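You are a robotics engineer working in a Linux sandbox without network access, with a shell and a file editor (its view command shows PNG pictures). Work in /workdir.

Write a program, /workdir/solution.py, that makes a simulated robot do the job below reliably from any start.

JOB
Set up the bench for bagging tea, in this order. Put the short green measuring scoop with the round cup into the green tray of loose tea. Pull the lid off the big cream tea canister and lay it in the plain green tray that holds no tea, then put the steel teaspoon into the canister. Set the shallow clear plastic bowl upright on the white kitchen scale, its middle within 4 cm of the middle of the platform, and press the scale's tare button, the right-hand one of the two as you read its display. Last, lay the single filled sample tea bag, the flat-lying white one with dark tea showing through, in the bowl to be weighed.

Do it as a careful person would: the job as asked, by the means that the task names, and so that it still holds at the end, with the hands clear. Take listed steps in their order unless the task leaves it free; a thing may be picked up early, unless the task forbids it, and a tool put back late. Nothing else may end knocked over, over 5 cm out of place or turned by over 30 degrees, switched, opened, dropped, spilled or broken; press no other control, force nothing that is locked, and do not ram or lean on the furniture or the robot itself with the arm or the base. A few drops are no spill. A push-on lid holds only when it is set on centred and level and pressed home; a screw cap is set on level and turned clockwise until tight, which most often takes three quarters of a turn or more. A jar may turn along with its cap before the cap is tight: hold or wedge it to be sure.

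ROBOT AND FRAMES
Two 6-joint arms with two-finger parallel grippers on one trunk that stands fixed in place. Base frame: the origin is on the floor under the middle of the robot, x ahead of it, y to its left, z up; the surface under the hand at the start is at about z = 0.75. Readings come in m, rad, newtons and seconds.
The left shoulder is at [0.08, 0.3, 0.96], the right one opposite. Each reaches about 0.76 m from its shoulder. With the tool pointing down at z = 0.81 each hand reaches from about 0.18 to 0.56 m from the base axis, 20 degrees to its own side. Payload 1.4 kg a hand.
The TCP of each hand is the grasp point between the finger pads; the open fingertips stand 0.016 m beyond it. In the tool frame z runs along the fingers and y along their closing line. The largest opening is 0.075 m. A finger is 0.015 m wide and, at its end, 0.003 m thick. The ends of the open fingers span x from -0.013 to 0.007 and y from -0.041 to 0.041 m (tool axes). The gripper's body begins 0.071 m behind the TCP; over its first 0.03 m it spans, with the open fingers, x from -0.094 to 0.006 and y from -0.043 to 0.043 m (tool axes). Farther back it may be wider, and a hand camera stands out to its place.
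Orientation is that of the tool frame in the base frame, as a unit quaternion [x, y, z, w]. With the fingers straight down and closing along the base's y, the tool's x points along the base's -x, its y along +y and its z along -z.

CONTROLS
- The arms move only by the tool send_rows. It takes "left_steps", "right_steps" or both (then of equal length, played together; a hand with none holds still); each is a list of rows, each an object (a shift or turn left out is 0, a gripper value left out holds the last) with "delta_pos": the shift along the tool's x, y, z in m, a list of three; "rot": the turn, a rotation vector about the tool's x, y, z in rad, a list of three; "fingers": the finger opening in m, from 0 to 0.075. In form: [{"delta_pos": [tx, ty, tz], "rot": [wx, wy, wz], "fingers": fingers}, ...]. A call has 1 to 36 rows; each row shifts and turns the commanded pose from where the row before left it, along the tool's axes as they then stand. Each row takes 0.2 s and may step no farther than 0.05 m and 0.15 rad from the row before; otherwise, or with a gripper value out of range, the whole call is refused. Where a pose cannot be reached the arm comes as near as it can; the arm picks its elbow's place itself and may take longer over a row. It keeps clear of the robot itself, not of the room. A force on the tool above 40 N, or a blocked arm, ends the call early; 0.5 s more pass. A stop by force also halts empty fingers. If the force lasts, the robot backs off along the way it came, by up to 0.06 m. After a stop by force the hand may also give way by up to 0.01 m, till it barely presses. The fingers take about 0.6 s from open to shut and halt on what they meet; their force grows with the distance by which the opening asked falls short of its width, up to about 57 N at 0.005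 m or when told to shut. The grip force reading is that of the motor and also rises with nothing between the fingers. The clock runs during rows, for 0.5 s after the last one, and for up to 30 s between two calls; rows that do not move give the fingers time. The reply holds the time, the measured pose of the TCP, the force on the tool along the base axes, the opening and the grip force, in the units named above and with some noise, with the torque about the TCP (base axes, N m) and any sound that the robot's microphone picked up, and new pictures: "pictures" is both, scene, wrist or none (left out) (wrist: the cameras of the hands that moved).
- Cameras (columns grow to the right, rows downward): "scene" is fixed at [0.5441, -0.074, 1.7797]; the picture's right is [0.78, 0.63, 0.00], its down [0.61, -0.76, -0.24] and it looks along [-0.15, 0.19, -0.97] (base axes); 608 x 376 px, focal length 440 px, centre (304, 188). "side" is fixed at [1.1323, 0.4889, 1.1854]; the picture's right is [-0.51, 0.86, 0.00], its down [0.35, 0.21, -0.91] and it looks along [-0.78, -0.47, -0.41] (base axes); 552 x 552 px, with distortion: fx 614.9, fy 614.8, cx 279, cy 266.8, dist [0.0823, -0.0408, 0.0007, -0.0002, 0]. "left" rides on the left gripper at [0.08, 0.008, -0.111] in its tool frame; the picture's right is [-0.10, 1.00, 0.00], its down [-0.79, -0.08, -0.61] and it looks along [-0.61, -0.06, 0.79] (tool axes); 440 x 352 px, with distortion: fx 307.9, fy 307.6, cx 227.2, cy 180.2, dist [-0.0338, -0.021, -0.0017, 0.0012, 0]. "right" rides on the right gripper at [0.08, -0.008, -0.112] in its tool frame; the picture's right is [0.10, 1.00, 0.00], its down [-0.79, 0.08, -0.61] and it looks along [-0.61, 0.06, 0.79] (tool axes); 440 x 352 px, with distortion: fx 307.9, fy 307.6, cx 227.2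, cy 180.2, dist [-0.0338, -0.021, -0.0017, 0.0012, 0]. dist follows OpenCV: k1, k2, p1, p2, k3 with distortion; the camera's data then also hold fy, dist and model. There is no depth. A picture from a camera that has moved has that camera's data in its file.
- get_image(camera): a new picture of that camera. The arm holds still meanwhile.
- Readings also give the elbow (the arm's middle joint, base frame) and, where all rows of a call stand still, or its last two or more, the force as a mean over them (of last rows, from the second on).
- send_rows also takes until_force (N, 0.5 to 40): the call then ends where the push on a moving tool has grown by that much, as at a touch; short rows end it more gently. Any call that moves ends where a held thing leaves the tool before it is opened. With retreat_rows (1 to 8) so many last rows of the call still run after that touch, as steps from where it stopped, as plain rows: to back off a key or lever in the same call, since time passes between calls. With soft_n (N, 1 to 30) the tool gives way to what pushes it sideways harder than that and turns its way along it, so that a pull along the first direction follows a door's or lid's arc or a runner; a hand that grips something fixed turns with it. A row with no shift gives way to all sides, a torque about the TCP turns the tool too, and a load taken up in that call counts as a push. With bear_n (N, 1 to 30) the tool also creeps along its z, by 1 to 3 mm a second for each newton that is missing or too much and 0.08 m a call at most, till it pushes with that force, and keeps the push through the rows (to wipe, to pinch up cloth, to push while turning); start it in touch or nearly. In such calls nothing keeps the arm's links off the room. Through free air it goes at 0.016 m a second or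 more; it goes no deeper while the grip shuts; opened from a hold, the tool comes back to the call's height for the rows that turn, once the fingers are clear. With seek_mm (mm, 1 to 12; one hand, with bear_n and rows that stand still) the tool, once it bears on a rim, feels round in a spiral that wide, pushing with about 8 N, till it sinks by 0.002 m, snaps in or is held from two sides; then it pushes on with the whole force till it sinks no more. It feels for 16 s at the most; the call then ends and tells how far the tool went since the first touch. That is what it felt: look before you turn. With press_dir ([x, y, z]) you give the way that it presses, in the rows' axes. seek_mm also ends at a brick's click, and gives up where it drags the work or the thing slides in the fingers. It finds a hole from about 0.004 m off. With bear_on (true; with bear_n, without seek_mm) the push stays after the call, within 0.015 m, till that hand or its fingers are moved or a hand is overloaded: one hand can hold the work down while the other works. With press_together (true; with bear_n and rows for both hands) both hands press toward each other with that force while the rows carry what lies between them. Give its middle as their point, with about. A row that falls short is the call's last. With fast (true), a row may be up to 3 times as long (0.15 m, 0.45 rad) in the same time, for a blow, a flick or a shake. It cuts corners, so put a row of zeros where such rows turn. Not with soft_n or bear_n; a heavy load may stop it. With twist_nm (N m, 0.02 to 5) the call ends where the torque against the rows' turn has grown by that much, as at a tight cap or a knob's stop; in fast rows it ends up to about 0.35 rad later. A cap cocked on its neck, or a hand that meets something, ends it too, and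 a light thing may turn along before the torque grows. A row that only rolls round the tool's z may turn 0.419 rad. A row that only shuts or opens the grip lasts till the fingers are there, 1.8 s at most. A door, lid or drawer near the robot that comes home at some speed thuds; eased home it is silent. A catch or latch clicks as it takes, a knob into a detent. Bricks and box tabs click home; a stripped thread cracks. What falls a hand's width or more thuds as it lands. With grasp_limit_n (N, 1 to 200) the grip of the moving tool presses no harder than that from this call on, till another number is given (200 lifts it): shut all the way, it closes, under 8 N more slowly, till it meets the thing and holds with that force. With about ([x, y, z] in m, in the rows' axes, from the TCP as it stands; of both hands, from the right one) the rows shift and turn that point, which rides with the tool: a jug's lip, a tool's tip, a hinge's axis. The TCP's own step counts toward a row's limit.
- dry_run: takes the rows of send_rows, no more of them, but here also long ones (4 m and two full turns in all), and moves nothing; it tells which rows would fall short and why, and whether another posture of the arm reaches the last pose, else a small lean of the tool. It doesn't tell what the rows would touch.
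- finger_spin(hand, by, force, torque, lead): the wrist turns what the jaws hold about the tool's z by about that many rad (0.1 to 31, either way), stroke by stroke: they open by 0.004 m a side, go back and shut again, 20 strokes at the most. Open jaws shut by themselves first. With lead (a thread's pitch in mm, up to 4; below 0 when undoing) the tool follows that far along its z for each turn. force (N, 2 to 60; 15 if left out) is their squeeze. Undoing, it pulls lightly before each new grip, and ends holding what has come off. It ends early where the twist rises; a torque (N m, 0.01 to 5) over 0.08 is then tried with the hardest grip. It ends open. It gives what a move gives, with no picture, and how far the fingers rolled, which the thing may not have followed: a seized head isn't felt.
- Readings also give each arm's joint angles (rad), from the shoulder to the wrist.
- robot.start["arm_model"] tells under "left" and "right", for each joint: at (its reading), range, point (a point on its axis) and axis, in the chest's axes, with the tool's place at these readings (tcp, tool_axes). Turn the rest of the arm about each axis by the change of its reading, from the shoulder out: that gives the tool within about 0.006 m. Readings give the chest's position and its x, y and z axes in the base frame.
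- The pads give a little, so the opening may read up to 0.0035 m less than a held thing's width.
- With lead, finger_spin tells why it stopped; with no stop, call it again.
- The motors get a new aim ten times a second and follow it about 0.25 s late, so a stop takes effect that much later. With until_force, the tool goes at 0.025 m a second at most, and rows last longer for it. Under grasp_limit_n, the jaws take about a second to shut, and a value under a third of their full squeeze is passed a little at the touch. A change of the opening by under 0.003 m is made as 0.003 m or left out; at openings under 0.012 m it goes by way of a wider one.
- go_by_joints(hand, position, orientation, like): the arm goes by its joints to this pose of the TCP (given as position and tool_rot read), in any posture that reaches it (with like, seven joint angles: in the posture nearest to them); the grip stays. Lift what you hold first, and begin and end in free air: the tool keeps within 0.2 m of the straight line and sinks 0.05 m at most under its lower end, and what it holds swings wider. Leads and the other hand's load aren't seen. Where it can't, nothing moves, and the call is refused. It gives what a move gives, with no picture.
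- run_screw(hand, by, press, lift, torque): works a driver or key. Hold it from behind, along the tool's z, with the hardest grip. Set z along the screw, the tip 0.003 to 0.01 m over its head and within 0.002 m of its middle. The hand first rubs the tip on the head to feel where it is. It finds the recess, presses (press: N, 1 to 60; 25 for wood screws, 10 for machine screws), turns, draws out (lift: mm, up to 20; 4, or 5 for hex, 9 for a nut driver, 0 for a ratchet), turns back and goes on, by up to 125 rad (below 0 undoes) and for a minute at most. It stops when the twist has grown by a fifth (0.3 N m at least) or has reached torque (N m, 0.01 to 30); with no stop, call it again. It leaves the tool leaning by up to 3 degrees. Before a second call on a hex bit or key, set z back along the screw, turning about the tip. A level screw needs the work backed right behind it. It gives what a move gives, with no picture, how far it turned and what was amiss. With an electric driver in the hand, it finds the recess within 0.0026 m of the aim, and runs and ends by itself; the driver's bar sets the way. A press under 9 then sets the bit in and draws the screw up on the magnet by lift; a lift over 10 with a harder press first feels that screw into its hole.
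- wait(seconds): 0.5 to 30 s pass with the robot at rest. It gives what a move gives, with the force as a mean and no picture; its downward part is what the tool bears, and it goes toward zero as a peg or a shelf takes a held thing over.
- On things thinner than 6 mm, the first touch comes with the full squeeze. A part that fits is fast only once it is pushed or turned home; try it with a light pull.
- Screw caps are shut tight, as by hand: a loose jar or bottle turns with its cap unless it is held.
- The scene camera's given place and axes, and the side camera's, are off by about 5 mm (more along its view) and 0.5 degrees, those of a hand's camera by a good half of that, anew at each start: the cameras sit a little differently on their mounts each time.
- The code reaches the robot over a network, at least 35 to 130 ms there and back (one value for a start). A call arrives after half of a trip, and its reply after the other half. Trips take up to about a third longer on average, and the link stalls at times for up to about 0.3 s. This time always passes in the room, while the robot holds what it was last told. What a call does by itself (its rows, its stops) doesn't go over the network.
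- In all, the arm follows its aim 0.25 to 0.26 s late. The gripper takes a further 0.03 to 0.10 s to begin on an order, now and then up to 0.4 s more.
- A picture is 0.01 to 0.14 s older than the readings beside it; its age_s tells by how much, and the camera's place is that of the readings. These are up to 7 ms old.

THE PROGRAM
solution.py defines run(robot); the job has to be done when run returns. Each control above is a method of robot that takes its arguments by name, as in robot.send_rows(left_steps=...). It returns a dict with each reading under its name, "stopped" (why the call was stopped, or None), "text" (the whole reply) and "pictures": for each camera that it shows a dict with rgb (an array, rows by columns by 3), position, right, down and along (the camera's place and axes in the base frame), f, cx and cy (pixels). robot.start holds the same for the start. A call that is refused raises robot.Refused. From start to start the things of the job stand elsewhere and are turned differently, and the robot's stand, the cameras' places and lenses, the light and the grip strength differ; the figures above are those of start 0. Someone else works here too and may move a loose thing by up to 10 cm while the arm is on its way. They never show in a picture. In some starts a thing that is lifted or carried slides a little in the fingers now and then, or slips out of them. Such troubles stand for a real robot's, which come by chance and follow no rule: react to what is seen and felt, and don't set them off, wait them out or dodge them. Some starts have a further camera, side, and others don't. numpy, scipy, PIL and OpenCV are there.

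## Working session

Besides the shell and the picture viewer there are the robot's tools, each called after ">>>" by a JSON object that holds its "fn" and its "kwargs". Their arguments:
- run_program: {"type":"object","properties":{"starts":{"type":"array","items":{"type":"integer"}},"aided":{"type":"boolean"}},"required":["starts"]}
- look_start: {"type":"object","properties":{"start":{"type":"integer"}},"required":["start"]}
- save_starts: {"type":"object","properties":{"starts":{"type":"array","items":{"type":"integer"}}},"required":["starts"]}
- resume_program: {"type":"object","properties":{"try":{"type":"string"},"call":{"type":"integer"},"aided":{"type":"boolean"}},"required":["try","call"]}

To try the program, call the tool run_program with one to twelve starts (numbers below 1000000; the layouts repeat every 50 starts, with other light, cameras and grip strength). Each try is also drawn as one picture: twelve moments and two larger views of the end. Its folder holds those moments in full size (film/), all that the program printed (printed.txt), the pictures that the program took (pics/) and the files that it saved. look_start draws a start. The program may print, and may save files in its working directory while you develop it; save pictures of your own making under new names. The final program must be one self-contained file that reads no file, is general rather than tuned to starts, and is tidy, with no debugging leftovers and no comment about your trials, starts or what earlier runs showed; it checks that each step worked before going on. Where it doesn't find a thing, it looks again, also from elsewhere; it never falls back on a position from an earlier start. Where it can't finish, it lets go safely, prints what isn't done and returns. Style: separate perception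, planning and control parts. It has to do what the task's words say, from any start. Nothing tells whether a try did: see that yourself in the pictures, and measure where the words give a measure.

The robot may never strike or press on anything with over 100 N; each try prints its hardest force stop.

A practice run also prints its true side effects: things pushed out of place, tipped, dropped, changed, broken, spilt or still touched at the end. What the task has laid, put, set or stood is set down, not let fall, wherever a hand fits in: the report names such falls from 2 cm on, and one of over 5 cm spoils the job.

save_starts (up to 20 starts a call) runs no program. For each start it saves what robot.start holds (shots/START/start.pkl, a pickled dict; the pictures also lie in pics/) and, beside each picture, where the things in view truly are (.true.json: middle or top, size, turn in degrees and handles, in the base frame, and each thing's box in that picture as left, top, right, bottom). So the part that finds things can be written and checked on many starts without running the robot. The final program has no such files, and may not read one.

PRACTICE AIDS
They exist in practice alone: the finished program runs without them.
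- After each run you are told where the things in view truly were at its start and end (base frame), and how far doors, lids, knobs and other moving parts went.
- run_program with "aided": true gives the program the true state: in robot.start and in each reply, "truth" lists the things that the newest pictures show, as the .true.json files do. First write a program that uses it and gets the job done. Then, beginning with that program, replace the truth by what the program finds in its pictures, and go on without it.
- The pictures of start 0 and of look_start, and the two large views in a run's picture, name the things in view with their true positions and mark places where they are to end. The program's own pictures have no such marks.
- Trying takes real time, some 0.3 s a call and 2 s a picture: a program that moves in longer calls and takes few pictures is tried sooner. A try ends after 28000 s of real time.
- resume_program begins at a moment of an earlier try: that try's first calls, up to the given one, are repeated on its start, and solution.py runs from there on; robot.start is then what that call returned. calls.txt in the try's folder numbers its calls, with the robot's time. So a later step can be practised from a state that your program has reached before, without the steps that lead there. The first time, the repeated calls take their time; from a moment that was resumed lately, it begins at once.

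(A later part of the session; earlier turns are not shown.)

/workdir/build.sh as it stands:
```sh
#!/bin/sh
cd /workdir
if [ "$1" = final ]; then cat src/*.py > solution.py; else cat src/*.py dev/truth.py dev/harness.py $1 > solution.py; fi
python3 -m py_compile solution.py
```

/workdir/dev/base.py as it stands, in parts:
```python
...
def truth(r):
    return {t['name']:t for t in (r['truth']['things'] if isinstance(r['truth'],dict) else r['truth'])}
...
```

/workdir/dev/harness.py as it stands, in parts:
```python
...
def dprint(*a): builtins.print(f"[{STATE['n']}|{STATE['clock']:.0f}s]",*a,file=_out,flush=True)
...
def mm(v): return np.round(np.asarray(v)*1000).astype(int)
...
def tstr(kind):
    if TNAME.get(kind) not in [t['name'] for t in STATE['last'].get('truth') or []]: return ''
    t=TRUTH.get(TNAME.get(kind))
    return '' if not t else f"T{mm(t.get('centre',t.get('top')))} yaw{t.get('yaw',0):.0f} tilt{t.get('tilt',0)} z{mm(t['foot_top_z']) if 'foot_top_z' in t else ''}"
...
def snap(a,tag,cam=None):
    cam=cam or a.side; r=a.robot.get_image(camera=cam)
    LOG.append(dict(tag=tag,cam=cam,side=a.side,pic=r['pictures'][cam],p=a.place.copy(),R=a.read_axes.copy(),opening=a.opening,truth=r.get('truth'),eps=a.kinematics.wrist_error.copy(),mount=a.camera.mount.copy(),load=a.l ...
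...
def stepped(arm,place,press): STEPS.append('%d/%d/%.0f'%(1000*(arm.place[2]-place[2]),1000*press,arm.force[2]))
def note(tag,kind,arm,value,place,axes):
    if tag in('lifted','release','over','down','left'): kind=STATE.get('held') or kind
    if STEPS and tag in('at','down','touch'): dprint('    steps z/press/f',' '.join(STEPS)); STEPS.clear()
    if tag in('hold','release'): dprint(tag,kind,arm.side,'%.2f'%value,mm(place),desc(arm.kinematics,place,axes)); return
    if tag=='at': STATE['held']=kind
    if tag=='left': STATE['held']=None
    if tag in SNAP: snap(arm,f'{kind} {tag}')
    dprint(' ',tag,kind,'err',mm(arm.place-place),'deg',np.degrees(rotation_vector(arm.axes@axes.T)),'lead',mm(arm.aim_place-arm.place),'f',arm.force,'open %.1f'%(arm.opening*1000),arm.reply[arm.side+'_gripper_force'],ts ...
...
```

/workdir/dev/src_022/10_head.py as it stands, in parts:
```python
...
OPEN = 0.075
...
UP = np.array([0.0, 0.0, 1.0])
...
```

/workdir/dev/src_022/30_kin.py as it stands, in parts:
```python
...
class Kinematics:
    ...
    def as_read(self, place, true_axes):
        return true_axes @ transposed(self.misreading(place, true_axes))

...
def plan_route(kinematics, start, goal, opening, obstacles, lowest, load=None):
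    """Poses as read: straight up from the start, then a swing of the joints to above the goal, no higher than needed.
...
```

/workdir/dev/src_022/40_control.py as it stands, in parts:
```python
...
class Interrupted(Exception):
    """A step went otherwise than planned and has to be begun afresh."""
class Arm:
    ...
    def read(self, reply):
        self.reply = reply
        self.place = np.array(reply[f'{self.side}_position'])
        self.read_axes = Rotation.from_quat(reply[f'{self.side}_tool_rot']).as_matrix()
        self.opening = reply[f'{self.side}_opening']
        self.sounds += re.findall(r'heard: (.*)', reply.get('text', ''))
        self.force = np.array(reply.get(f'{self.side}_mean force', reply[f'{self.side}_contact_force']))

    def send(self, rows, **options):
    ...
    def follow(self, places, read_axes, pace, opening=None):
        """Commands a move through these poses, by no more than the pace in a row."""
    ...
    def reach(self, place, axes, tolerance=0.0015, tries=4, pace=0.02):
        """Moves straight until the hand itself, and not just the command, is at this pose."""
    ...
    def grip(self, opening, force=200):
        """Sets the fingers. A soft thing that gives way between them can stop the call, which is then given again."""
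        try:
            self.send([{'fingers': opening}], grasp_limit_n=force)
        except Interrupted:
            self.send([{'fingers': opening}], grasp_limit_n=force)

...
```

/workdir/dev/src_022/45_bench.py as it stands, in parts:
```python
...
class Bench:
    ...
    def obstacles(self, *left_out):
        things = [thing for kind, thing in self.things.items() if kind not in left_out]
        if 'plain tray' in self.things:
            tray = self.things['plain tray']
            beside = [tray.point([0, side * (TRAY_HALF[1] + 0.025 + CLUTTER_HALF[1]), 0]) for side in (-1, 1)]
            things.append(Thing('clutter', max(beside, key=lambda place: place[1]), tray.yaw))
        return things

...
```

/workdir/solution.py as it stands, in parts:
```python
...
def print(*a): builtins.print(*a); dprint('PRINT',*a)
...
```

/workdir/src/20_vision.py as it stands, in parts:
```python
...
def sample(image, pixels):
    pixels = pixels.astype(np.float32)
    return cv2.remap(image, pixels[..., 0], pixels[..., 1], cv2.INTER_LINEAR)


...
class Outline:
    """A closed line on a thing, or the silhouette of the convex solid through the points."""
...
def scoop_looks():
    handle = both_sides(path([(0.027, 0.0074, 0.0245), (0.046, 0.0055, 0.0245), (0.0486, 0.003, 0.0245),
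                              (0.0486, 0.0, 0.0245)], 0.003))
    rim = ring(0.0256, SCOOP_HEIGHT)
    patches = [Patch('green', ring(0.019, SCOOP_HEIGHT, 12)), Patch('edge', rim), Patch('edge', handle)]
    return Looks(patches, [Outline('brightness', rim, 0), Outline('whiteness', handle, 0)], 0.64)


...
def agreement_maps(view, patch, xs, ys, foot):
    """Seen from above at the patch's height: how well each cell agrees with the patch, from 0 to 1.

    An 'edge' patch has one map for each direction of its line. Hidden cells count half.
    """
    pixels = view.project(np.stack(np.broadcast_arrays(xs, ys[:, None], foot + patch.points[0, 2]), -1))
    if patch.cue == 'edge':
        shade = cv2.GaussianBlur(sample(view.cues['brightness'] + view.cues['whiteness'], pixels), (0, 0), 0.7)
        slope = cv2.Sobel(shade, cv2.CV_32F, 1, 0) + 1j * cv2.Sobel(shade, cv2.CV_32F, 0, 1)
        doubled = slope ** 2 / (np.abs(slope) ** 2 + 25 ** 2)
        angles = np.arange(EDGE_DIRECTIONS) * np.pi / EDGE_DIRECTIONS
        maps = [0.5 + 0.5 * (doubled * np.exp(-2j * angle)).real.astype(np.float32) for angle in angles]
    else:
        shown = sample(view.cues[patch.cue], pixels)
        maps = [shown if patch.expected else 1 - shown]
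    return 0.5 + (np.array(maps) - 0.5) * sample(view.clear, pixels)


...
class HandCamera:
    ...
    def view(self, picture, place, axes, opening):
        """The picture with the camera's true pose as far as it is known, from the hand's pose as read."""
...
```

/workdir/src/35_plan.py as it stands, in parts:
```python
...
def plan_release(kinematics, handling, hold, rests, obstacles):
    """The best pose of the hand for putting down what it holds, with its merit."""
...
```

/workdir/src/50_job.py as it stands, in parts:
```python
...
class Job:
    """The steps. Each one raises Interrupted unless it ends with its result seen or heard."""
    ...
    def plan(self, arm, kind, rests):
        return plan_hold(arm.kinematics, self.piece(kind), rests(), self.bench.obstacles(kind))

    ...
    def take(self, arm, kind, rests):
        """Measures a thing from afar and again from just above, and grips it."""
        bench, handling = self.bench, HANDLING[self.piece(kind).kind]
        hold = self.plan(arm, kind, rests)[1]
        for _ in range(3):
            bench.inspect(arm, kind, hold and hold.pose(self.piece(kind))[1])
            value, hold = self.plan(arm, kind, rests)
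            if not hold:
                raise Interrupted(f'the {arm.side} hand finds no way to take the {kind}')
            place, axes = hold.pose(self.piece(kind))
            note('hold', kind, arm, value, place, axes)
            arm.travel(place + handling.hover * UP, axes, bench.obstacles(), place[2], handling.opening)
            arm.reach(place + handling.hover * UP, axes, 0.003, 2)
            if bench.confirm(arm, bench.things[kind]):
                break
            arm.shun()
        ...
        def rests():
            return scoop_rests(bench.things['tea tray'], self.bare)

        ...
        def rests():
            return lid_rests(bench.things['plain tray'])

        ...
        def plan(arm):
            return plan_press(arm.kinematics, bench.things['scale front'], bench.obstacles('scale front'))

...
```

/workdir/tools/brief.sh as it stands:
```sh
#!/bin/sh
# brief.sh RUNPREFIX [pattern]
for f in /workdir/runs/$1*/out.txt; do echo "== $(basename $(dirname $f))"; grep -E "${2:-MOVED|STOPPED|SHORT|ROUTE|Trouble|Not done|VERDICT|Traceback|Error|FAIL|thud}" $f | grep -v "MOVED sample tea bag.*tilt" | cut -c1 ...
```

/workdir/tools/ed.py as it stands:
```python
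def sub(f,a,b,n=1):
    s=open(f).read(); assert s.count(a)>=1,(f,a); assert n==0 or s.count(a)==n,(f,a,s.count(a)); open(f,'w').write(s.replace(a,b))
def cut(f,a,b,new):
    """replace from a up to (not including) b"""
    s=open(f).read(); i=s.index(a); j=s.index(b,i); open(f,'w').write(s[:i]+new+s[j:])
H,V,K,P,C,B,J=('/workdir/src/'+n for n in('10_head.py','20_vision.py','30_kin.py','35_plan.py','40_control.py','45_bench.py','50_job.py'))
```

```bash
cd /workdir && cat > /tmp/e.py <<'EOF'
exec(open('/workdir/tools/ed.py').read())
sub(V,"""        shade = cv2.GaussianBlur(sample(view.cues['brightness'] + view.cues['whiteness'], pixels), (0, 0), 0.7)
        slope = cv2.Sobel(shade, cv2.CV_32F, 1, 0) + 1j * cv2.Sobel(shade, cv2.CV_32F, 0, 1)
        doubled = slope ** 2 / (np.abs(slope) ** 2 + 25 ** 2)
""","""        shades = [cv2.GaussianBlur(sample(view.cues[cue], pixels), (0, 0), 0.7) for cue in ('brightness', 'whiteness')]
        slopes = np.array([cv2.Sobel(shade, cv2.CV_32F, 1, 0) + 1j * cv2.Sobel(shade, cv2.CV_32F, 0, 1) for shade in shades])
        doubled = (slopes ** 2).sum(0) / ((np.abs(slopes) ** 2).sum(0) + 20 ** 2)
""")
sub(V,"Outline('whiteness', handle, 0)], 0.64)","Outline('whiteness', handle, 0)], 0.66)")
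EOF
python3 /tmp/e.py; cat > dev/inj_drop.py <<'EOF'

# ---- emulated troubles: each thing slips out once on its way; the job goes on after a failed step ----
_carry=Job.carry; SLIPPED=set(); RNG=np.random.default_rng()
def carry(self,arm,handling,hold,target,rests):
    if target not in SLIPPED:
        SLIPPED.add(target)
        value,place,axes=plan_release(arm.kinematics,handling,hold,rests(),self.bench.obstacles())
        goal=(place+handling.entry*UP,arm.kinematics.as_read(place+handling.entry*UP,axes))
        places,ra=plan_route(arm.kinematics,(arm.place,arm.read_axes),goal,arm.opening,self.bench.obstacles(),place[2],arm.load)
        n=int(RNG.integers(1,30)); arm.reach(places[0],arm.axes,0.008,2,0.028); arm.follow(places[:n],ra[:n],0.028)
        dprint('INJECT drop',target,n,mm(arm.place))
        try: arm.grip(min(arm.opening+0.03,OPEN) if target!='bowl' else OPEN); arm.send([arm.STILL]*4); arm.grip(handling.shut)
        except Interrupted: pass
        snap(arm,'dropped','scene'); dprint('   lies',tstr(STATE['held']))
        STATE['held']=None
        raise Interrupted('injected slip')
    return _carry(self,arm,handling,hold,target,rests)
Job.carry=carry
_attempt=Job.attempt
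def attempt(self,step):
    if not _attempt(self,step): dprint('Not done STEP',step); _attempt(self,self.recover)
    return True
Job.attempt=attempt
Job.ATTEMPTS=4
EOF
./build.sh dev/inj_drop.py
```

```text
(no output)
```

>>> {"fn": "run_program", "kwargs": {"starts": [59,60,62,63], "aided": true}}

```text
start 59: the program ran to its end; ended at 620 s after 471 calls; force stops 0; side effects: sample bag was dropped, not set down; sample tea bag was let fall 8 cm into its place; picture: runs/025_start59/film.png
truly, at the start (base frame, m): measuring scoop middle [0.635, 0.228, 0.767], turned -123.0 degrees; tea tray middle [0.652, 0.07, 0.78], turned -88.0 degrees; stock canister middle [0.42, 0.22, 0.8], turned -90.0 degrees; spare tray top [0.641, 0.236, 0.754], turned -87.0 degrees; teaspoon middle [0.391, -0.127, 0.757], turned -104.0 degrees; weighing bowl middle [0.42, 0.05, 0.769], turned -90.0 degrees; scale platform top [0.579, -0.114, 0.782], turned -90.0 degrees; tare button middle [0.489, -0.101, 0.772], slid to -0.0 (shut 0.0, open 0.002); sample tea bag middle [0.39, -0.25, 0.757], turned -90.0 degrees; lid middle [0.42, 0.22, 0.858], turned -90.0 degrees; empty tea bag middle [0.517, -0.258, 0.754]; empty tea bag middle [0.527, -0.256, 0.758]; empty tea bag middle [0.526, -0.252, 0.756]; filled tea bag middle [0.553, 0.373, 0.825], turned -89.0 degrees; empty tea bag middle [0.534, -0.262, 0.756]; empty tea bag middle [0.537, -0.266, 0.757]
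truly, at the end (base frame, m): measuring scoop middle [0.614, 0.151, 0.822], turned -146.0 degrees; tea tray middle [0.654, 0.071, 0.78], turned -88.0 degrees; stock canister middle [0.419, 0.22, 0.8], turned -90.0 degrees; spare tray top [0.641, 0.236, 0.754], turned -87.0 degrees; teaspoon middle [0.414, 0.212, 0.808], turned 140.0 degrees; weighing bowl middle [0.587, -0.103, 0.801], turned -119.0 degrees; scale platform top [0.579, -0.114, 0.782], turned -90.0 degrees; tare button middle [0.489, -0.101, 0.772], slid to -0.0 (shut 0.0, open 0.002); sample tea bag middle [0.419, -0.234, 0.794]; empty tea bag middle [0.517, -0.258, 0.754]; empty tea bag middle [0.527, -0.256, 0.758]; empty tea bag middle [0.526, -0.252, 0.756]; empty tea bag middle [0.534, -0.262, 0.756]; empty tea bag middle [0.537, -0.266, 0.757]; filled tea bag middle [0.56, 0.45, 0.825], turned -89.0 degrees; filled tea bag middle [0.567, 0.524, 0.826], turned -89.0 degrees
truly, parts that move: tare button slides from 0 (shut) to 2 (open) mm: -0 at the start, -0 to 1.5 on the way, -0 at the end; power button slides from 0 (shut) to 2 (open) mm: -0 at the start, -0 to -0 on the way, -0 at the end
Trouble: injected slip.
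Trouble: the scoop is not where it was.
Trouble: the scoop was not found.
Trouble: the scoop is not where it was.
Trouble: injected slip.
Trouble: injected slip.
Trouble: the right hand finds no way to take the spoon.
Trouble: the right arm was stopped: stopped in row 11 (right hand): the held thing left the tool; the commanded pose is now the measured one.
Trouble: injected slip.
Trouble: the bag is not in the bowl.
Trouble: the bag is not where it was.
Trouble: the bag was not found.
Trouble: the bag was not found.
The bench is set up.

start 60: the program ran to its end; ended at 662 s after 475 calls; force stops 0; side effects: sample tea bag was let fall 2 cm into its place; picture: runs/025_start60/film.png
truly, at the start (base frame, m): measuring scoop middle [0.635, 0.228, 0.767], turned -123.0 degrees; tea tray middle [0.652, 0.07, 0.78], turned -88.0 degrees; stock canister middle [0.413, 0.224, 0.8], turned 95.0 degrees; spare tray top [0.641, 0.236, 0.754], turned -87.0 degrees; teaspoon middle [0.4, -0.1, 0.757], turned 0.0 degrees; weighing bowl middle [0.42, 0.05, 0.769], turned -90.0 degrees; scale platform top [0.579, -0.114, 0.782], turned -90.0 degrees; tare button middle [0.489, -0.101, 0.772], slid to -0.0 (shut 0.0, open 0.002); sample tea bag middle [0.39, -0.25, 0.757], turned -90.0 degrees; lid middle [0.413, 0.224, 0.858], turned 95.0 degrees; empty tea bag middle [0.517, -0.258, 0.754]; empty tea bag middle [0.527, -0.256, 0.758]; empty tea bag middle [0.526, -0.252, 0.756]; filled tea bag middle [0.553, 0.373, 0.825], turned -89.0 degrees; empty tea bag middle [0.537, -0.266, 0.757]; filled tea bag middle [0.573, 0.374, 0.825], turned -90.0 degrees
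truly, at the end (base frame, m): measuring scoop middle [0.62, 0.072, 0.79], turned -164.0 degrees; tea tray middle [0.653, 0.069, 0.78], turned -88.0 degrees; stock canister middle [0.413, 0.224, 0.8], turned 95.0 degrees; spare tray top [0.641, 0.238, 0.754], turned -86.0 degrees; teaspoon middle [0.497, 0.113, 0.757], turned 111.0 degrees; weighing bowl middle [0.586, -0.101, 0.801], turned -123.0 degrees; scale platform top [0.579, -0.114, 0.782], turned -90.0 degrees; tare button middle [0.489, -0.101, 0.772], slid to -0.0 (shut 0.0, open 0.002); sample tea bag middle [0.497, -0.173, 0.802]; empty tea bag middle [0.517, -0.259, 0.748]; empty tea bag middle [0.527, -0.256, 0.758]; empty tea bag middle [0.526, -0.252, 0.756]; empty tea bag middle [0.537, -0.266, 0.757]; filled tea bag middle [0.56, 0.45, 0.825], turned -89.0 degrees; filled tea bag middle [0.567, 0.524, 0.826], turned -89.0 degrees; filled tea bag middle [0.553, 0.373, 0.825], turned -89.0 degrees
truly, parts that move: tare button slides from 0 (shut) to 2 (open) mm: -0 at the start, -0 to 1.5 on the way, -0 at the end; power button slides from 0 (shut) to 2 (open) mm: -0 at the start, -0 to -0 on the way, -0 at the end
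Trouble: injected slip.
Trouble: the scoop is not where it was.
Trouble: the scoop was not found.
Trouble: the scoop is not where it was.
Trouble: injected slip.
Trouble: injected slip.
Trouble: the left hand finds no way to take the spoon.
Trouble: the left hand finds no way to take the spoon.
Trouble: the left hand finds no way to take the spoon.
Trouble: injected slip.
Trouble: the bag is not in the bowl.
Trouble: the bag was not found.
Trouble: the bag was not found.
Trouble: the bag was not found.
The bench is set up.

start 62: the program ran to its end; ended at 664 s after 546 calls; force stops 0; side effects: spare tray was pushed out of place; picture: runs/025_start62/film.png
truly, at the start (base frame, m): measuring scoop middle [0.685, 0.228, 0.767], turned -123.0 degrees; tea tray middle [0.702, 0.07, 0.78], turned -88.0 degrees; stock canister middle [0.441, 0.214, 0.8], turned -169.0 degrees; spare tray top [0.691, 0.236, 0.754], turned -87.0 degrees; teaspoon middle [0.45, -0.1, 0.757], turned 0.0 degrees; weighing bowl middle [0.47, 0.05, 0.769], turned -90.0 degrees; scale platform top [0.629, -0.114, 0.782], turned -90.0 degrees; tare button middle [0.539, -0.101, 0.772], slid to -0.0 (shut 0.0, open 0.002); sample tea bag middle [0.44, -0.25, 0.757], turned -90.0 degrees; lid middle [0.441, 0.214, 0.858], turned -169.0 degrees; empty tea bag middle [0.567, -0.258, 0.754]; empty tea bag middle [0.576, -0.263, 0.755]; empty tea bag middle [0.577, -0.256, 0.758]; empty tea bag middle [0.576, -0.252, 0.756]; empty tea bag middle [0.584, -0.262, 0.756]; empty tea bag middle [0.587, -0.266, 0.757]
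truly, at the end (base frame, m): measuring scoop middle [0.624, 0.066, 0.786], turned -164.0 degrees; tea tray middle [0.701, 0.071, 0.78], turned -89.0 degrees; stock canister middle [0.44, 0.214, 0.8], turned -169.0 degrees; spare tray top [0.793, 0.241, 0.754], turned -85.0 degrees; teaspoon middle [0.444, 0.209, 0.806], turned 164.0 degrees; weighing bowl middle [0.643, -0.121, 0.801], turned -161.0 degrees; scale platform top [0.629, -0.114, 0.782], turned -90.0 degrees; tare button middle [0.539, -0.101, 0.772], slid to -0.0 (shut 0.0, open 0.002); sample tea bag middle [0.62, -0.164, 0.814]; empty tea bag middle [0.567, -0.266, 0.754]; empty tea bag middle [0.577, -0.265, 0.758]; empty tea bag middle [0.576, -0.27, 0.755]; empty tea bag middle [0.575, -0.26, 0.756]; empty tea bag middle [0.584, -0.27, 0.756]; empty tea bag middle [0.587, -0.274, 0.757]; power button middle [0.545, -0.081, 0.772], slid to -0.0 (shut 0.0, open 0.002)
truly, parts that move: tare button slides from 0 (shut) to 2 (open) mm: -0 at the start, -0 to 1.5 on the way, -0 at the end; power button slides from 0 (shut) to 2 (open) mm: -0 at the start, -0 to -0 on the way, -0 at the end
Trouble: injected slip.
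Trouble: injected slip.
Trouble: the lid was not found.
Trouble: the lid is not where it was.
Trouble: the lid is not where it was.
Trouble: injected slip.
Trouble: injected slip.
Trouble: the bag is not in the bowl.
Trouble: the bag was not found.
Trouble: the bag was not found.
Trouble: the bag was not found.
The bench is set up.

start 63: the program ran to its end; ended at 645 s after 494 calls; force stops 0; side effects: measuring scoop was let fall 2 cm into its place; picture: runs/025_start63/film.png
truly, at the start (base frame, m): measuring scoop middle [0.685, 0.228, 0.767], turned -123.0 degrees; tea tray middle [0.702, 0.07, 0.78], turned -88.0 degrees; stock canister middle [0.446, 0.235, 0.8], turned -89.0 degrees; spare tray top [0.691, 0.236, 0.754], turned -87.0 degrees; teaspoon middle [0.454, -0.121, 0.757], turned 94.0 degrees; weighing bowl middle [0.47, 0.05, 0.769], turned -90.0 degrees; scale platform top [0.629, -0.114, 0.782], turned -90.0 degrees; tare button middle [0.539, -0.101, 0.772], slid to -0.0 (shut 0.0, open 0.002); sample tea bag middle [0.44, -0.25, 0.757], turned -90.0 degrees; lid middle [0.446, 0.235, 0.858], turned -89.0 degrees; empty tea bag middle [0.567, -0.258, 0.754]; empty tea bag middle [0.576, -0.263, 0.755]; empty tea bag middle [0.577, -0.256, 0.758]; empty tea bag middle [0.576, -0.252, 0.756]; empty tea bag middle [0.584, -0.262, 0.756]; empty tea bag middle [0.587, -0.266, 0.757]
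truly, at the end (base frame, m): measuring scoop middle [0.66, 0.151, 0.822], turned -151.0 degrees; tea tray middle [0.702, 0.07, 0.78], turned -88.0 degrees; stock canister middle [0.445, 0.235, 0.8], turned -89.0 degrees; spare tray top [0.691, 0.237, 0.754], turned -87.0 degrees; teaspoon middle [0.593, -0.12, 0.812], turned 87.0 degrees; weighing bowl middle [0.639, -0.092, 0.801], turned -131.0 degrees; scale platform top [0.629, -0.114, 0.782], turned -90.0 degrees; tare button middle [0.539, -0.101, 0.772], slid to -0.0 (shut 0.0, open 0.002); sample tea bag middle [0.645, -0.088, 0.798]; empty tea bag middle [0.567, -0.258, 0.752]; empty tea bag middle [0.576, -0.263, 0.755]; empty tea bag middle [0.577, -0.256, 0.758]; empty tea bag middle [0.576, -0.252, 0.756]; empty tea bag middle [0.584, -0.262, 0.756]; empty tea bag middle [0.587, -0.266, 0.757]; power button middle [0.545, -0.081, 0.772], slid to -0.0 (shut 0.0, open 0.002)
truly, parts that move: tare button slides from 0 (shut) to 2 (open) mm: -0 at the start, -0 to 1.5 on the way, -0 at the end; power button slides from 0 (shut) to 2 (open) mm: -0 at the start, -0 to -0 on the way, -0 at the end
Trouble: injected slip.
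Trouble: the scoop is not where it was.
Trouble: the scoop was not found.
Trouble: the scoop is not where it was.
Trouble: injected slip.
Trouble: injected slip.
Trouble: the spoon was not found.
Trouble: the spoon was not found.
Trouble: the spoon was not found.
Trouble: injected slip.
Trouble: the bag is not in the bowl.
The bench is set up.
```

```bash
cd /workdir && tools/brief.sh 025 "INJECT|lies|MOVED|STOPPED|Not done|VERDICT|Traceback" 150; grep -A42 "INJECT drop plain" runs/025_start62/out.txt | cut -c1-150 | grep -v "FAIL"; cat tools/multi.py
```

```text
== 025_start59
[28|40s] INJECT drop tea tray 20 [600 155 858]
[32|44s]    lies T[613 151 822] yaw-147 tilt1 z[809 836]
[89|138s] Not done STEP <bound method Job.put_scoop of <<run_path>.Job object at 0x7f1cc697ae40>>
[111|164s] INJECT drop plain tray 7 [447 220 924]
[115|168s]    lies T[559 233 809] yaw-91 tilt38 z[745 873]
[151|215s] INJECT drop open canister 15 [451  15 946]
[155|219s]    lies T[458 -47 757] yaw-158 tilt2 z[749 765]
[197|278s] MOVED weighing bowl [420  50 769] -> [413  56 769] tilt 0 hands [222 498 999] [484 -31 776]
[210|295s] STOPPED stopped in row 11 (right hand): the held thing left the tool; the commanded pose is now the measured one
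[239|333s] INJECT drop scale front 10 [392 -24 874]
[243|337s]    lies T[431  27 769] yaw-51 tilt0 z[750 788]
[356|474s] INJECT drop bowl 6 [ 396 -234  868]
[360|478s]    lies T[ 419 -234  794] yaw0 tilt0 z
[462|608s] Not done STEP <bound method Job.lay_bag of <<run_path>.Job object at 0x7f1cc697ae40>>
[471|620s] VERDICT FAILED ['scoop', 'bag'] bowl 14 scoop tilt 1 bag 213 shifts {}
== 025_start60
[12|22s] MOVED measuring scoop [635 228 767] -> [627 227 767] tilt 0 hands [620 240 832] [ 260 -338  998]
[13|23s] MOVED measuring scoop [627 227 767] -> [568 222 767] tilt 0 hands [618 240 829] [ 260 -338  998]
[35|52s] INJECT drop tea tray 19 [562 158 869]
[39|56s]    lies T[575 153 822] yaw-142 tilt2 z[808 836]
[100|157s] Not done STEP <bound method Job.put_scoop of <<run_path>.Job object at 0x7f1dc6012e40>>
[121|183s] INJECT drop plain tray 22 [537 219 951]
[122|183s] MOVED measuring scoop [575 153 822] -> [614  88 792] tilt 90 hands [537 220 951] [ 261 -339  997]
[123|185s] MOVED measuring scoop [614  88 792] -> [617  79 792] tilt 115 hands [537 220 951] [ 261 -339  997]
[125|188s]    lies T[556 231 809] yaw90 tilt39 z[750 867]
[158|232s] INJECT drop open canister 22 [419  68 945]
[162|235s]    lies T[497 113 757] yaw111 tilt18 z[746 769]
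[213|316s] Not done STEP <bound method Job.put_spoon of <<run_path>.Job object at 0x7f1dc6012e40>>
[238|349s] INJECT drop scale front 10 [406  -2 867]
[242|353s]    lies T[435  28 769] yaw-105 tilt0 z[750 788]
[353|489s] INJECT drop bowl 29 [ 522 -145  885]
[357|493s]    lies T[ 497 -173  802] yaw0 tilt0 z
[371|504s] MOVED measuring scoop [617  79 792] -> [619  73 790] tilt 129 hands [ 223  500 1003] [559 -98 810]
[466|650s] Not done STEP <bound method Job.lay_bag of <<run_path>.Job object at 0x7f1dc6012e40>>
[475|662s] VERDICT FAILED ['spoon', 'bag'] bowl 15 scoop tilt 133 bag 114 shifts {}
== 025_start62
[28|39s] INJECT drop tea tray 17 [655 173 859]
[32|42s]    lies T[656 203 767] yaw-172 tilt0 z[754 779]
[102|122s] INJECT drop plain tray 12 [489 216 924]
[103|122s] MOVED spare tray [691 236 754] -> [793 241 754] tilt None hands [491 216 926] [ 259 -340 1000]
[106|126s]    lies T[576 204 773] yaw-27 tilt151 z[713 832]
[193|234s] Not done STEP <bound method Job.lay_lid of <<run_path>.Job object at 0x7f4947462e40>>
[220|264s] INJECT drop open canister 10 [451 -18 919]
[224|268s]    lies T[454 -70 757] yaw21 tilt13 z[747 768]
[306|368s] INJECT drop scale front 6 [436  -8 866]
[310|371s]    lies T[465  28 769] yaw-102 tilt0 z[750 788]
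[425|503s] INJECT drop bowl 29 [ 576 -154  879]
[429|506s]    lies T[ 614 -155  825] yaw0 tilt0 z
[446|519s] MOVED weighing bowl [ 642 -105  801] -> [ 645 -120  801] tilt 0 hands [ 221  501 1001] [ 623 -106  810]
[446|519s] MOVED pink basket [ 647 -262  786] -> [ 647 -268  786] tilt 0 hands [ 221  501 1001] [ 623 -106  810]
[537|652s] Not done STEP <bound method Job.lay_bag of <<run_path>.Job object at 0x7f4947462e40>>
[546|664s] VERDICT FAILED ['lid', 'bag'] bowl 16 scoop tilt 14 bag 49 shifts {'spare tray': 102, 'pink basket': 6}
== 025_start63
[28|40s] INJECT drop tea tray 21 [649 160 845]
[32|44s]    lies T[661 150 822] yaw-151 tilt0 z[809 835]
[93|141s] Not done STEP <bound method Job.put_scoop of <<run_path>.Job object at 0x7f2f030f6e40>>
[114|166s] INJECT drop plain tray 17 [528 235 926]
[118|170s]    lies T[623 232 808] yaw-82 tilt37 z[743 873]
[153|216s] INJECT drop open canister 16 [499  -6 949]
[157|220s]    lies T[479  17 779] yaw150 tilt20 z[747 810]
[273|391s] Not done STEP <bound method Job.put_spoon of <<run_path>.Job object at 0x7f2f030f6e40>>
[292|414s] MOVED teaspoon [479  17 779] -> [473  10 785] tilt 18 hands [ 222  499 1000] [409  -5 784]
[293|415s] MOVED teaspoon [473  10 785] -> [479  15 812] tilt 18 hands [ 222  499 1000] [415  -1 809]
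[294|416s] MOVED teaspoon [479  15 812] -> [480  16 876] tilt 18 hands [ 222  499 1000] [417  -1 872]
[295|417s] MOVED teaspoon [480  16 876] -> [513 -11 878] tilt 19 hands [ 223  499 1000] [448 -23 874]
[295|418s] INJECT drop scale front 9 [448 -23 874]
[296|418s] MOVED teaspoon [513 -11 878] -> [443 -21 780] tilt 27 hands [ 222  499 1000] [448 -23 874]
[299|422s]    lies T[467  24 769] yaw-97 tilt0 z[750 788]
[330|464s] MOVED teaspoon [443 -21 780] -> [440 -23 787] tilt 22 hands [223 501 999] [405 -34 788]
[331|466s] MOVED teaspoon [440 -23 787] -> [446 -17 810] tilt 21 hands [223 501 999] [410 -27 809]
[332|467s] MOVED teaspoon [446 -17 810] -> [448 -16 875] tilt 21 hands [223 501 999] [412 -26 875]
[333|468s] MOVED teaspoon [448 -16 875] -> [ 591 -116  876] tilt 21 hands [223 501 999] [ 558 -101  876]
[334|470s] MOVED teaspoon [ 591 -116  876] -> [ 593 -115  862] tilt 20 hands [ 223  501 1000] [ 559 -100  860]
[338|472s] MOVED teaspoon [ 593 -115  862] -> [ 592 -116  844] tilt 21 hands [ 223  501 1000] [ 559 -101  844]
[339|473s] MOVED teaspoon [ 592 -116  844] -> [ 592 -116  830] tilt 21 hands [ 223  501 1000] [ 558 -101  830]
[341|475s] MOVED teaspoon [ 592 -116  830] -> [ 593 -116  821] tilt 21 hands [ 223  501 1000] [ 560 -101  821]
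[343|476s] MOVED teaspoon [ 593 -116  821] -> [ 592 -116  811] tilt 21 hands [ 223  501 1000] [ 559 -101  811]
[346|479s] MOVED teaspoon [ 592 -116  811] -> [ 598 -113  811] tilt 19 hands [ 222  501 1000] [565 -99 809]
[348|480s] MOVED teaspoon [ 598 -113  811] -> [ 605 -113  811] tilt 26 hands [ 222  501 1000] [565 -99 809]
[411|554s] INJECT drop bowl 1 [ 410 -251  871]
[415|558s]    lies T[ 453 -251  756] yaw0 tilt0 z
[433|574s] MOVED teaspoon [ 605 -113  811] -> [ 599 -117  811] tilt 23 hands [ 222  499 1000] [614 -91 811]
[480|625s] MOVED teaspoon [ 599 -117  811] -> [ 593 -120  812] tilt 29 hands [ 222  499 1001] [612 -97 806]
[494|644s] VERDICT FAILED ['scoop', 'spoon'] bowl 24 scoop tilt 0 bag 7 shifts {}
[102|122s] INJECT drop plain tray 12 [489 216 924]
[103|122s] MOVED spare tray [691 236 754] -> [793 241 754] tilt None hands [491 216 926] [ 259 -340 1000]
[106|126s]    lies T[576 204 773] yaw-27 tilt151 z[713 832]
[107|127s] PRINT Trouble: injected slip.
[113|134s]    like#18 plain tray 0.46
[113|134s]    see#18 S plain tray q0.92 [789 232 745] yaw4 err [-4 -9 -5] -1
[113|134s]    like#18 open canister 0.05
[113|134s]    see#18 S open canister q0.97 [440 207 746] yaw0 err [ 0 -7 -4] 
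[115|137s]    JUDGE lid 0.246 [-50  84  25]
[144|175s] PRINT Trouble: the lid was not found.
[149|182s]    JUDGE lid 0.285 [-58  84  25]
[164|198s]    see#36 l lid q0.47 [439 217 747] yaw0 err [-137   13   34]  tw [ 0.1 -0.1  0. ]
[168|203s] PRINT Trouble: the lid is not where it was.
[174|212s]    JUDGE lid 0.272 [-54  84  25]
[189|228s]    see#45 l lid q0.45 [439 217 748] yaw-0 err [-137   13   35]  tw [ 0.1 -0.1 -0. ]
[193|234s] PRINT Trouble: the lid is not where it was.
[193|234s] Not done STEP <bound method Job.lay_lid of <<run_path>.Job object at 0x7f4947462e40>>
[197|240s]    see#49 l open canister q1.01 [439 213 746] yaw0 err [-1 -1 -4]  tw [ 0.9 -0.3  0. ]
[199|243s]    see#50 l spoon q1.03 [448 -96 750] yaw0 err [-2  4  0] 0 tw [-0.1  0.  -0.4]
[199|243s] hold spoon left -0.32 [413 -96 763] pit23 lat28 roll48 rm0.46
[202|247s]    conf#51 l spoon q0.86 [455 -93 749] yaw-2 err [ 5  7 -1] -2 tw [-0.2 -0.4  0.8]
"""multi.py RUNGLOB cols scale tag,tag : pictures with these tags over several runs"""
from lib import *
I=[];lab=[]
for run in sorted(sum((glob.glob(f'/workdir/runs/{g}*') for g in sys.argv[1].split(',')),[])):
    L=pickle.load(open(run+'/log.pkl','rb'))
    for w in sys.argv[4].split(','):
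        w,_,o=w.partition('+')
        for i,l in enumerate(L):
            if w in l['tag'] and i+int(o or 0)<len(L):
                j=i+int(o or 0); I.append(L[j]['pic']['rgb'][:,:,::-1].copy()); lab.append(f"{run.split('start')[1]}#{j} {L[j]['tag']}")
cv2.imwrite('/workdir/view/a.png',sheet(I,int(sys.argv[2]),lab,float(sys.argv[3])))
```

```bash
cd /workdir && python3 -m pyflakes --version; python3 -m pycodestyle --version; cat > /tmp/e.py <<'EOF'
exec(open('/workdir/tools/ed.py').read())
import re
s=open(J).read()
s=re.sub(r"note\(('\w+'), ('?\w+'?), arm, (value|0), ",r"note(\1, \2, arm, ",s)
s=s.replace("            value, hold = self.plan(arm, kind, rests)\n","            hold = self.plan(arm, kind, rests)[1]\n")
open(J,'w').write(s)
sub('/workdir/dev/harness.py',"def note(tag,kind,arm,value,place,axes):","def note(tag,kind,arm,place,axes):")
sub('/workdir/dev/harness.py',"dprint(tag,kind,arm.side,'%.2f'%value,mm(place)","dprint(tag,kind,arm.side,mm(place)")
EOF
python3 /tmp/e.py; cat > build.sh <<'EOF'
#!/bin/sh
cd /workdir
if [ "$1" = final ]; then cat src/*.py | grep -vE '^\s*(note|judged|stepped|routed)\(' > solution.py; else cat src/*.py dev/truth.py dev/harness.py $1 > solution.py; fi
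python3 -m py_compile solution.py
EOF
./build.sh final; wc solution.py; awk 'length>120{n++} length>130{m++; print FILENAME": "FNR": "length} END{print n,m}' src/*.py | tail -40; grep -n "note(" src/50_job.py
```

```text
 1717  9497 83996 solution.py
src/30_kin.py: 118: 136
src/35_plan.py: 197: 134
src/40_control.py: 60: 135
src/40_control.py: 64: 137
src/50_job.py: 265: 144
src/50_job.py: 320: 137
34 6
52:            note('hold', kind, arm, place, axes)
65:        note('at', kind, arm, place, axes)
68:        note('shut', kind, arm, place, axes)
78:        note('release', target, arm, place, axes)
82:        note('over', target, arm, place, axes)
89:        note('lifted', target, arm, arm.place, arm.axes)
99:        note('down', target, arm, place, axes)
101:        note('left', target, arm, place, axes)
253:        note('hold', 'tare', arm, place, axes)
264:        note('touch', 'tare', arm, place, axes)
267:            note('press', 'tare', arm, place, axes)
269:        note('pressed', 'tare', arm, place, axes)
python3.13: No module named pyflakes
python3.13: No module named pycodestyle
```

```bash
cd /workdir && awk 'length>120{print FILENAME":"FNR": "$0}' src/*.py | cut -c1-175; cat > tools/unused.py <<'EOF'
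import ast,re,collections
s=open('/workdir/solution.py').read(); t=ast.parse(s)
words=collections.Counter(re.findall(r'\w+',s))
for n in ast.walk(t):
    if isinstance(n,(ast.FunctionDef,ast.ClassDef)) and words[n.name]<2: print('unused def',n.name)
    if isinstance(n,ast.FunctionDef):
        st={x.id for x in ast.walk(n) if isinstance(x,ast.Name) and isinstance(x.ctx,ast.Store)}|{a.arg for a in n.args.args}
        ld={x.id for x in ast.walk(n) if isinstance(x,ast.Name) and isinstance(x.ctx,ast.Load)}
        for v in st-ld-{'_','self'}: print('unused var',n.name,v)
for w,c in words.items():
    if c==1 and w.isupper() and len(w)>2: print('const',w)
EOF
python3 tools/unused.py
```

```text
src/20_vision.py:23:         'wood': ramp(reddish, 0.05, 0.14) * ramp(reddish, 0.50, 0.38) * ramp(bluish, -0.13, -0.24) * ramp(high, 60, 100),
src/20_vision.py:115:     return np.concatenate([ring(radius * np.cos(a), z + half_height * np.sin(a), 32) for a in np.linspace(-1.4, 1.4, 15)])
src/20_vision.py:150:     return Looks([Patch('green', np.r_[edge, inner]), Patch('dark', np.r_[edge, inner], False), Patch('dark', edge, False),
src/20_vision.py:230:         slopes = np.array([cv2.Sobel(shade, cv2.CV_32F, 1, 0) + 1j * cv2.Sobel(shade, cv2.CV_32F, 0, 1) for shade in shades])
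src/20_vision.py:269:             best = replace(guess, place=np.array([xs[border + column * stride], ys[border + row * stride], foot]), yaw=yaw)
src/20_vision.py:305:             for collected, values in zip((offsets, strengths, seen), nearest_edges(view, outline, pixels, normals, reach)):
src/20_vision.py:355:     start, covariance = np.r_[found.place, found.yaw, 0, 0, twist], block_diag(np.diag(spread ** 2), view.twist_covariance)
src/20_vision.py:364:         ends = [1 + mean_cue(view.twisted(twist), 'whiteness', found.point(ring(0.012, 0.01, 8, (x, 0)))) for x in (-0.03, 0.03)]
src/20_vision.py:394:     """How alike two views from one fixed camera are along a thing's outlines: 1 if the same or hidden, 0 if unrelated."""
src/20_vision.py:403:     old, new = ((cv2.GaussianBlur(image, (0, 0), 1) - cv2.GaussianBlur(image, (0, 0), 3))[shown].ravel() for image in logarithms)
src/30_kin.py:118:     return np.min([solid_distance(x - 0.172, z - 0.88), solid_distance(x - 0.11, z - 0.98), solid_distance(radial - 0.09, z - 1.04)], 0)
src/30_kin.py:156:     gaps = np.min([above_table, body_distance(kinematics, points)] + [thing_distance(thing, points) for thing in obstacles], 0)
src/30_kin.py:189:         ends = [(np.r_[place[:2], np.clip(level, place[2], top)], axes) for (place, axes), top in zip((start, goal), ceilings)]
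src/30_kin.py:215:     swing, pitch, roll = grid(np.radians([-25, 0, 25]), np.radians(np.arange(-20, 41, 10)), np.radians(np.arange(-135, 136, 45)))
src/30_kin.py:222:     liking = 3 * share_in_view(places, axes, points) - 1.5 * distance - 1.5 * np.maximum(apply(axes, rays)[:, 2] + 0.8, 0)
src/35_plan.py:60:                   tool_axes(heading + swing, pitch, roll, lean), liking, tool_axes(heading + swing, wall_slope, roll, lean))
src/35_plan.py:75:     swing, pitch, roll = grid(np.radians([-20, 0, 20]), np.radians(np.arange(0, 41, 5)), np.radians([-90, -45, 0, 45, 90]))
src/35_plan.py:77:     return Grasps(np.tile(lid.place + KNOB_HEIGHT * UP, (len(roll), 1)), tool_axes(heading + swing, pitch, roll), liking)
src/35_plan.py:81:     """The fingers close across a flat thing's length, their tips on the table, at the first of the alongs if they can."""
src/35_plan.py:98:                       np.r_[ring(0.018, 0.0, 8), ring(SCOOP_RADIUS, SCOOP_HEIGHT, 8), [[SCOOP_HANDLE, 0, SCOOP_HEIGHT]]],
src/35_plan.py:105:     'bowl': Handling(bowl_grasps, np.array([0, 0, 0.014]), np.r_[ring(0.047, 0.0, 12), ring(BOWL_RADIUS, BOWL_HEIGHT, 16)],
src/35_plan.py:139:     height, slant, toward, spin = grid([0.01, 0.02, 0.03], np.radians([20, 28, 36]), *[np.radians(np.arange(0, 360, 15))] * 2)
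src/35_plan.py:197:     swing, pitch, roll = grid(np.radians(np.arange(-30, 31, 15)), np.radians(np.arange(0, 41, 5)), np.radians(np.arange(-90, 91, 15)))
src/35_plan.py:200:     values = merit(kinematics, places, axes, 0.0, obstacles, 0.08) - 0.3 * pitch - 0.2 * np.abs(swing) - 0.1 * np.abs(roll)
src/35_plan.py:201:     values -= 1.5 * np.maximum((axes @ turn('y', -CAMERA_SLANT))[:, 2, 2] + 0.6, 0)     # the camera looks down steeply enough
src/40_control.py:60:         efforts = np.maximum(np.linalg.norm(np.diff(places, axis=0), axis=1) / pace, (turns[:-1].inv() * turns[1:]).magnitude() / 0.12)
src/40_control.py:64:         for place, axes in zip(np.transpose([np.interp(at, marks, column) for column in places.T]), Slerp(marks, turns)(at).as_matrix()):
src/40_control.py:105:         It is borne when it stays behind its command by the firmness more than in free air; that is then eased to lasting.
src/40_control.py:143:         for ends, radius in (((self.kinematics.base, elbow), 0.06), ((elbow, pitch_joint), 0.055), ((pitch_joint, centre), 0.07)):
src/45_bench.py:89:         return sight(self.scene_view(), replace(self.things[kind].shifted(-self.offset), kind=other_kind), 0.05) is not None
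src/45_bench.py:154:             self.look_at(arm, guess.point(np.concatenate([outline.points for outline in LOOKS[kind].outlines])[::4]), like)
src/50_job.py:211:             # It mirrors the tea and may not show. It was felt until it was let go inside, so unless it lies about, it is in.
src/50_job.py:265:         while not any('click' in sound for sound in arm.sounds) and arm.place[2] - arm.aim_place[2] < 0.028 and arm.place[2] > place[2] - 0.015:
src/50_job.py:320:         self.attempt(lambda: self.bench.survey('tea tray', 'plain tray', 'scoop', 'canister', 'spoon', 'bowl', 'scale', 'basket', 'bag'))
unused var spoon_grasps heading
unused var bag_grasps heading
unused def __missing__
const TRAY_FLANGE
const KNOB_RADIUS
const SPOON_LENGTH
const TCP
const MORPH_CLOSE
const INTER_LINEAR
```

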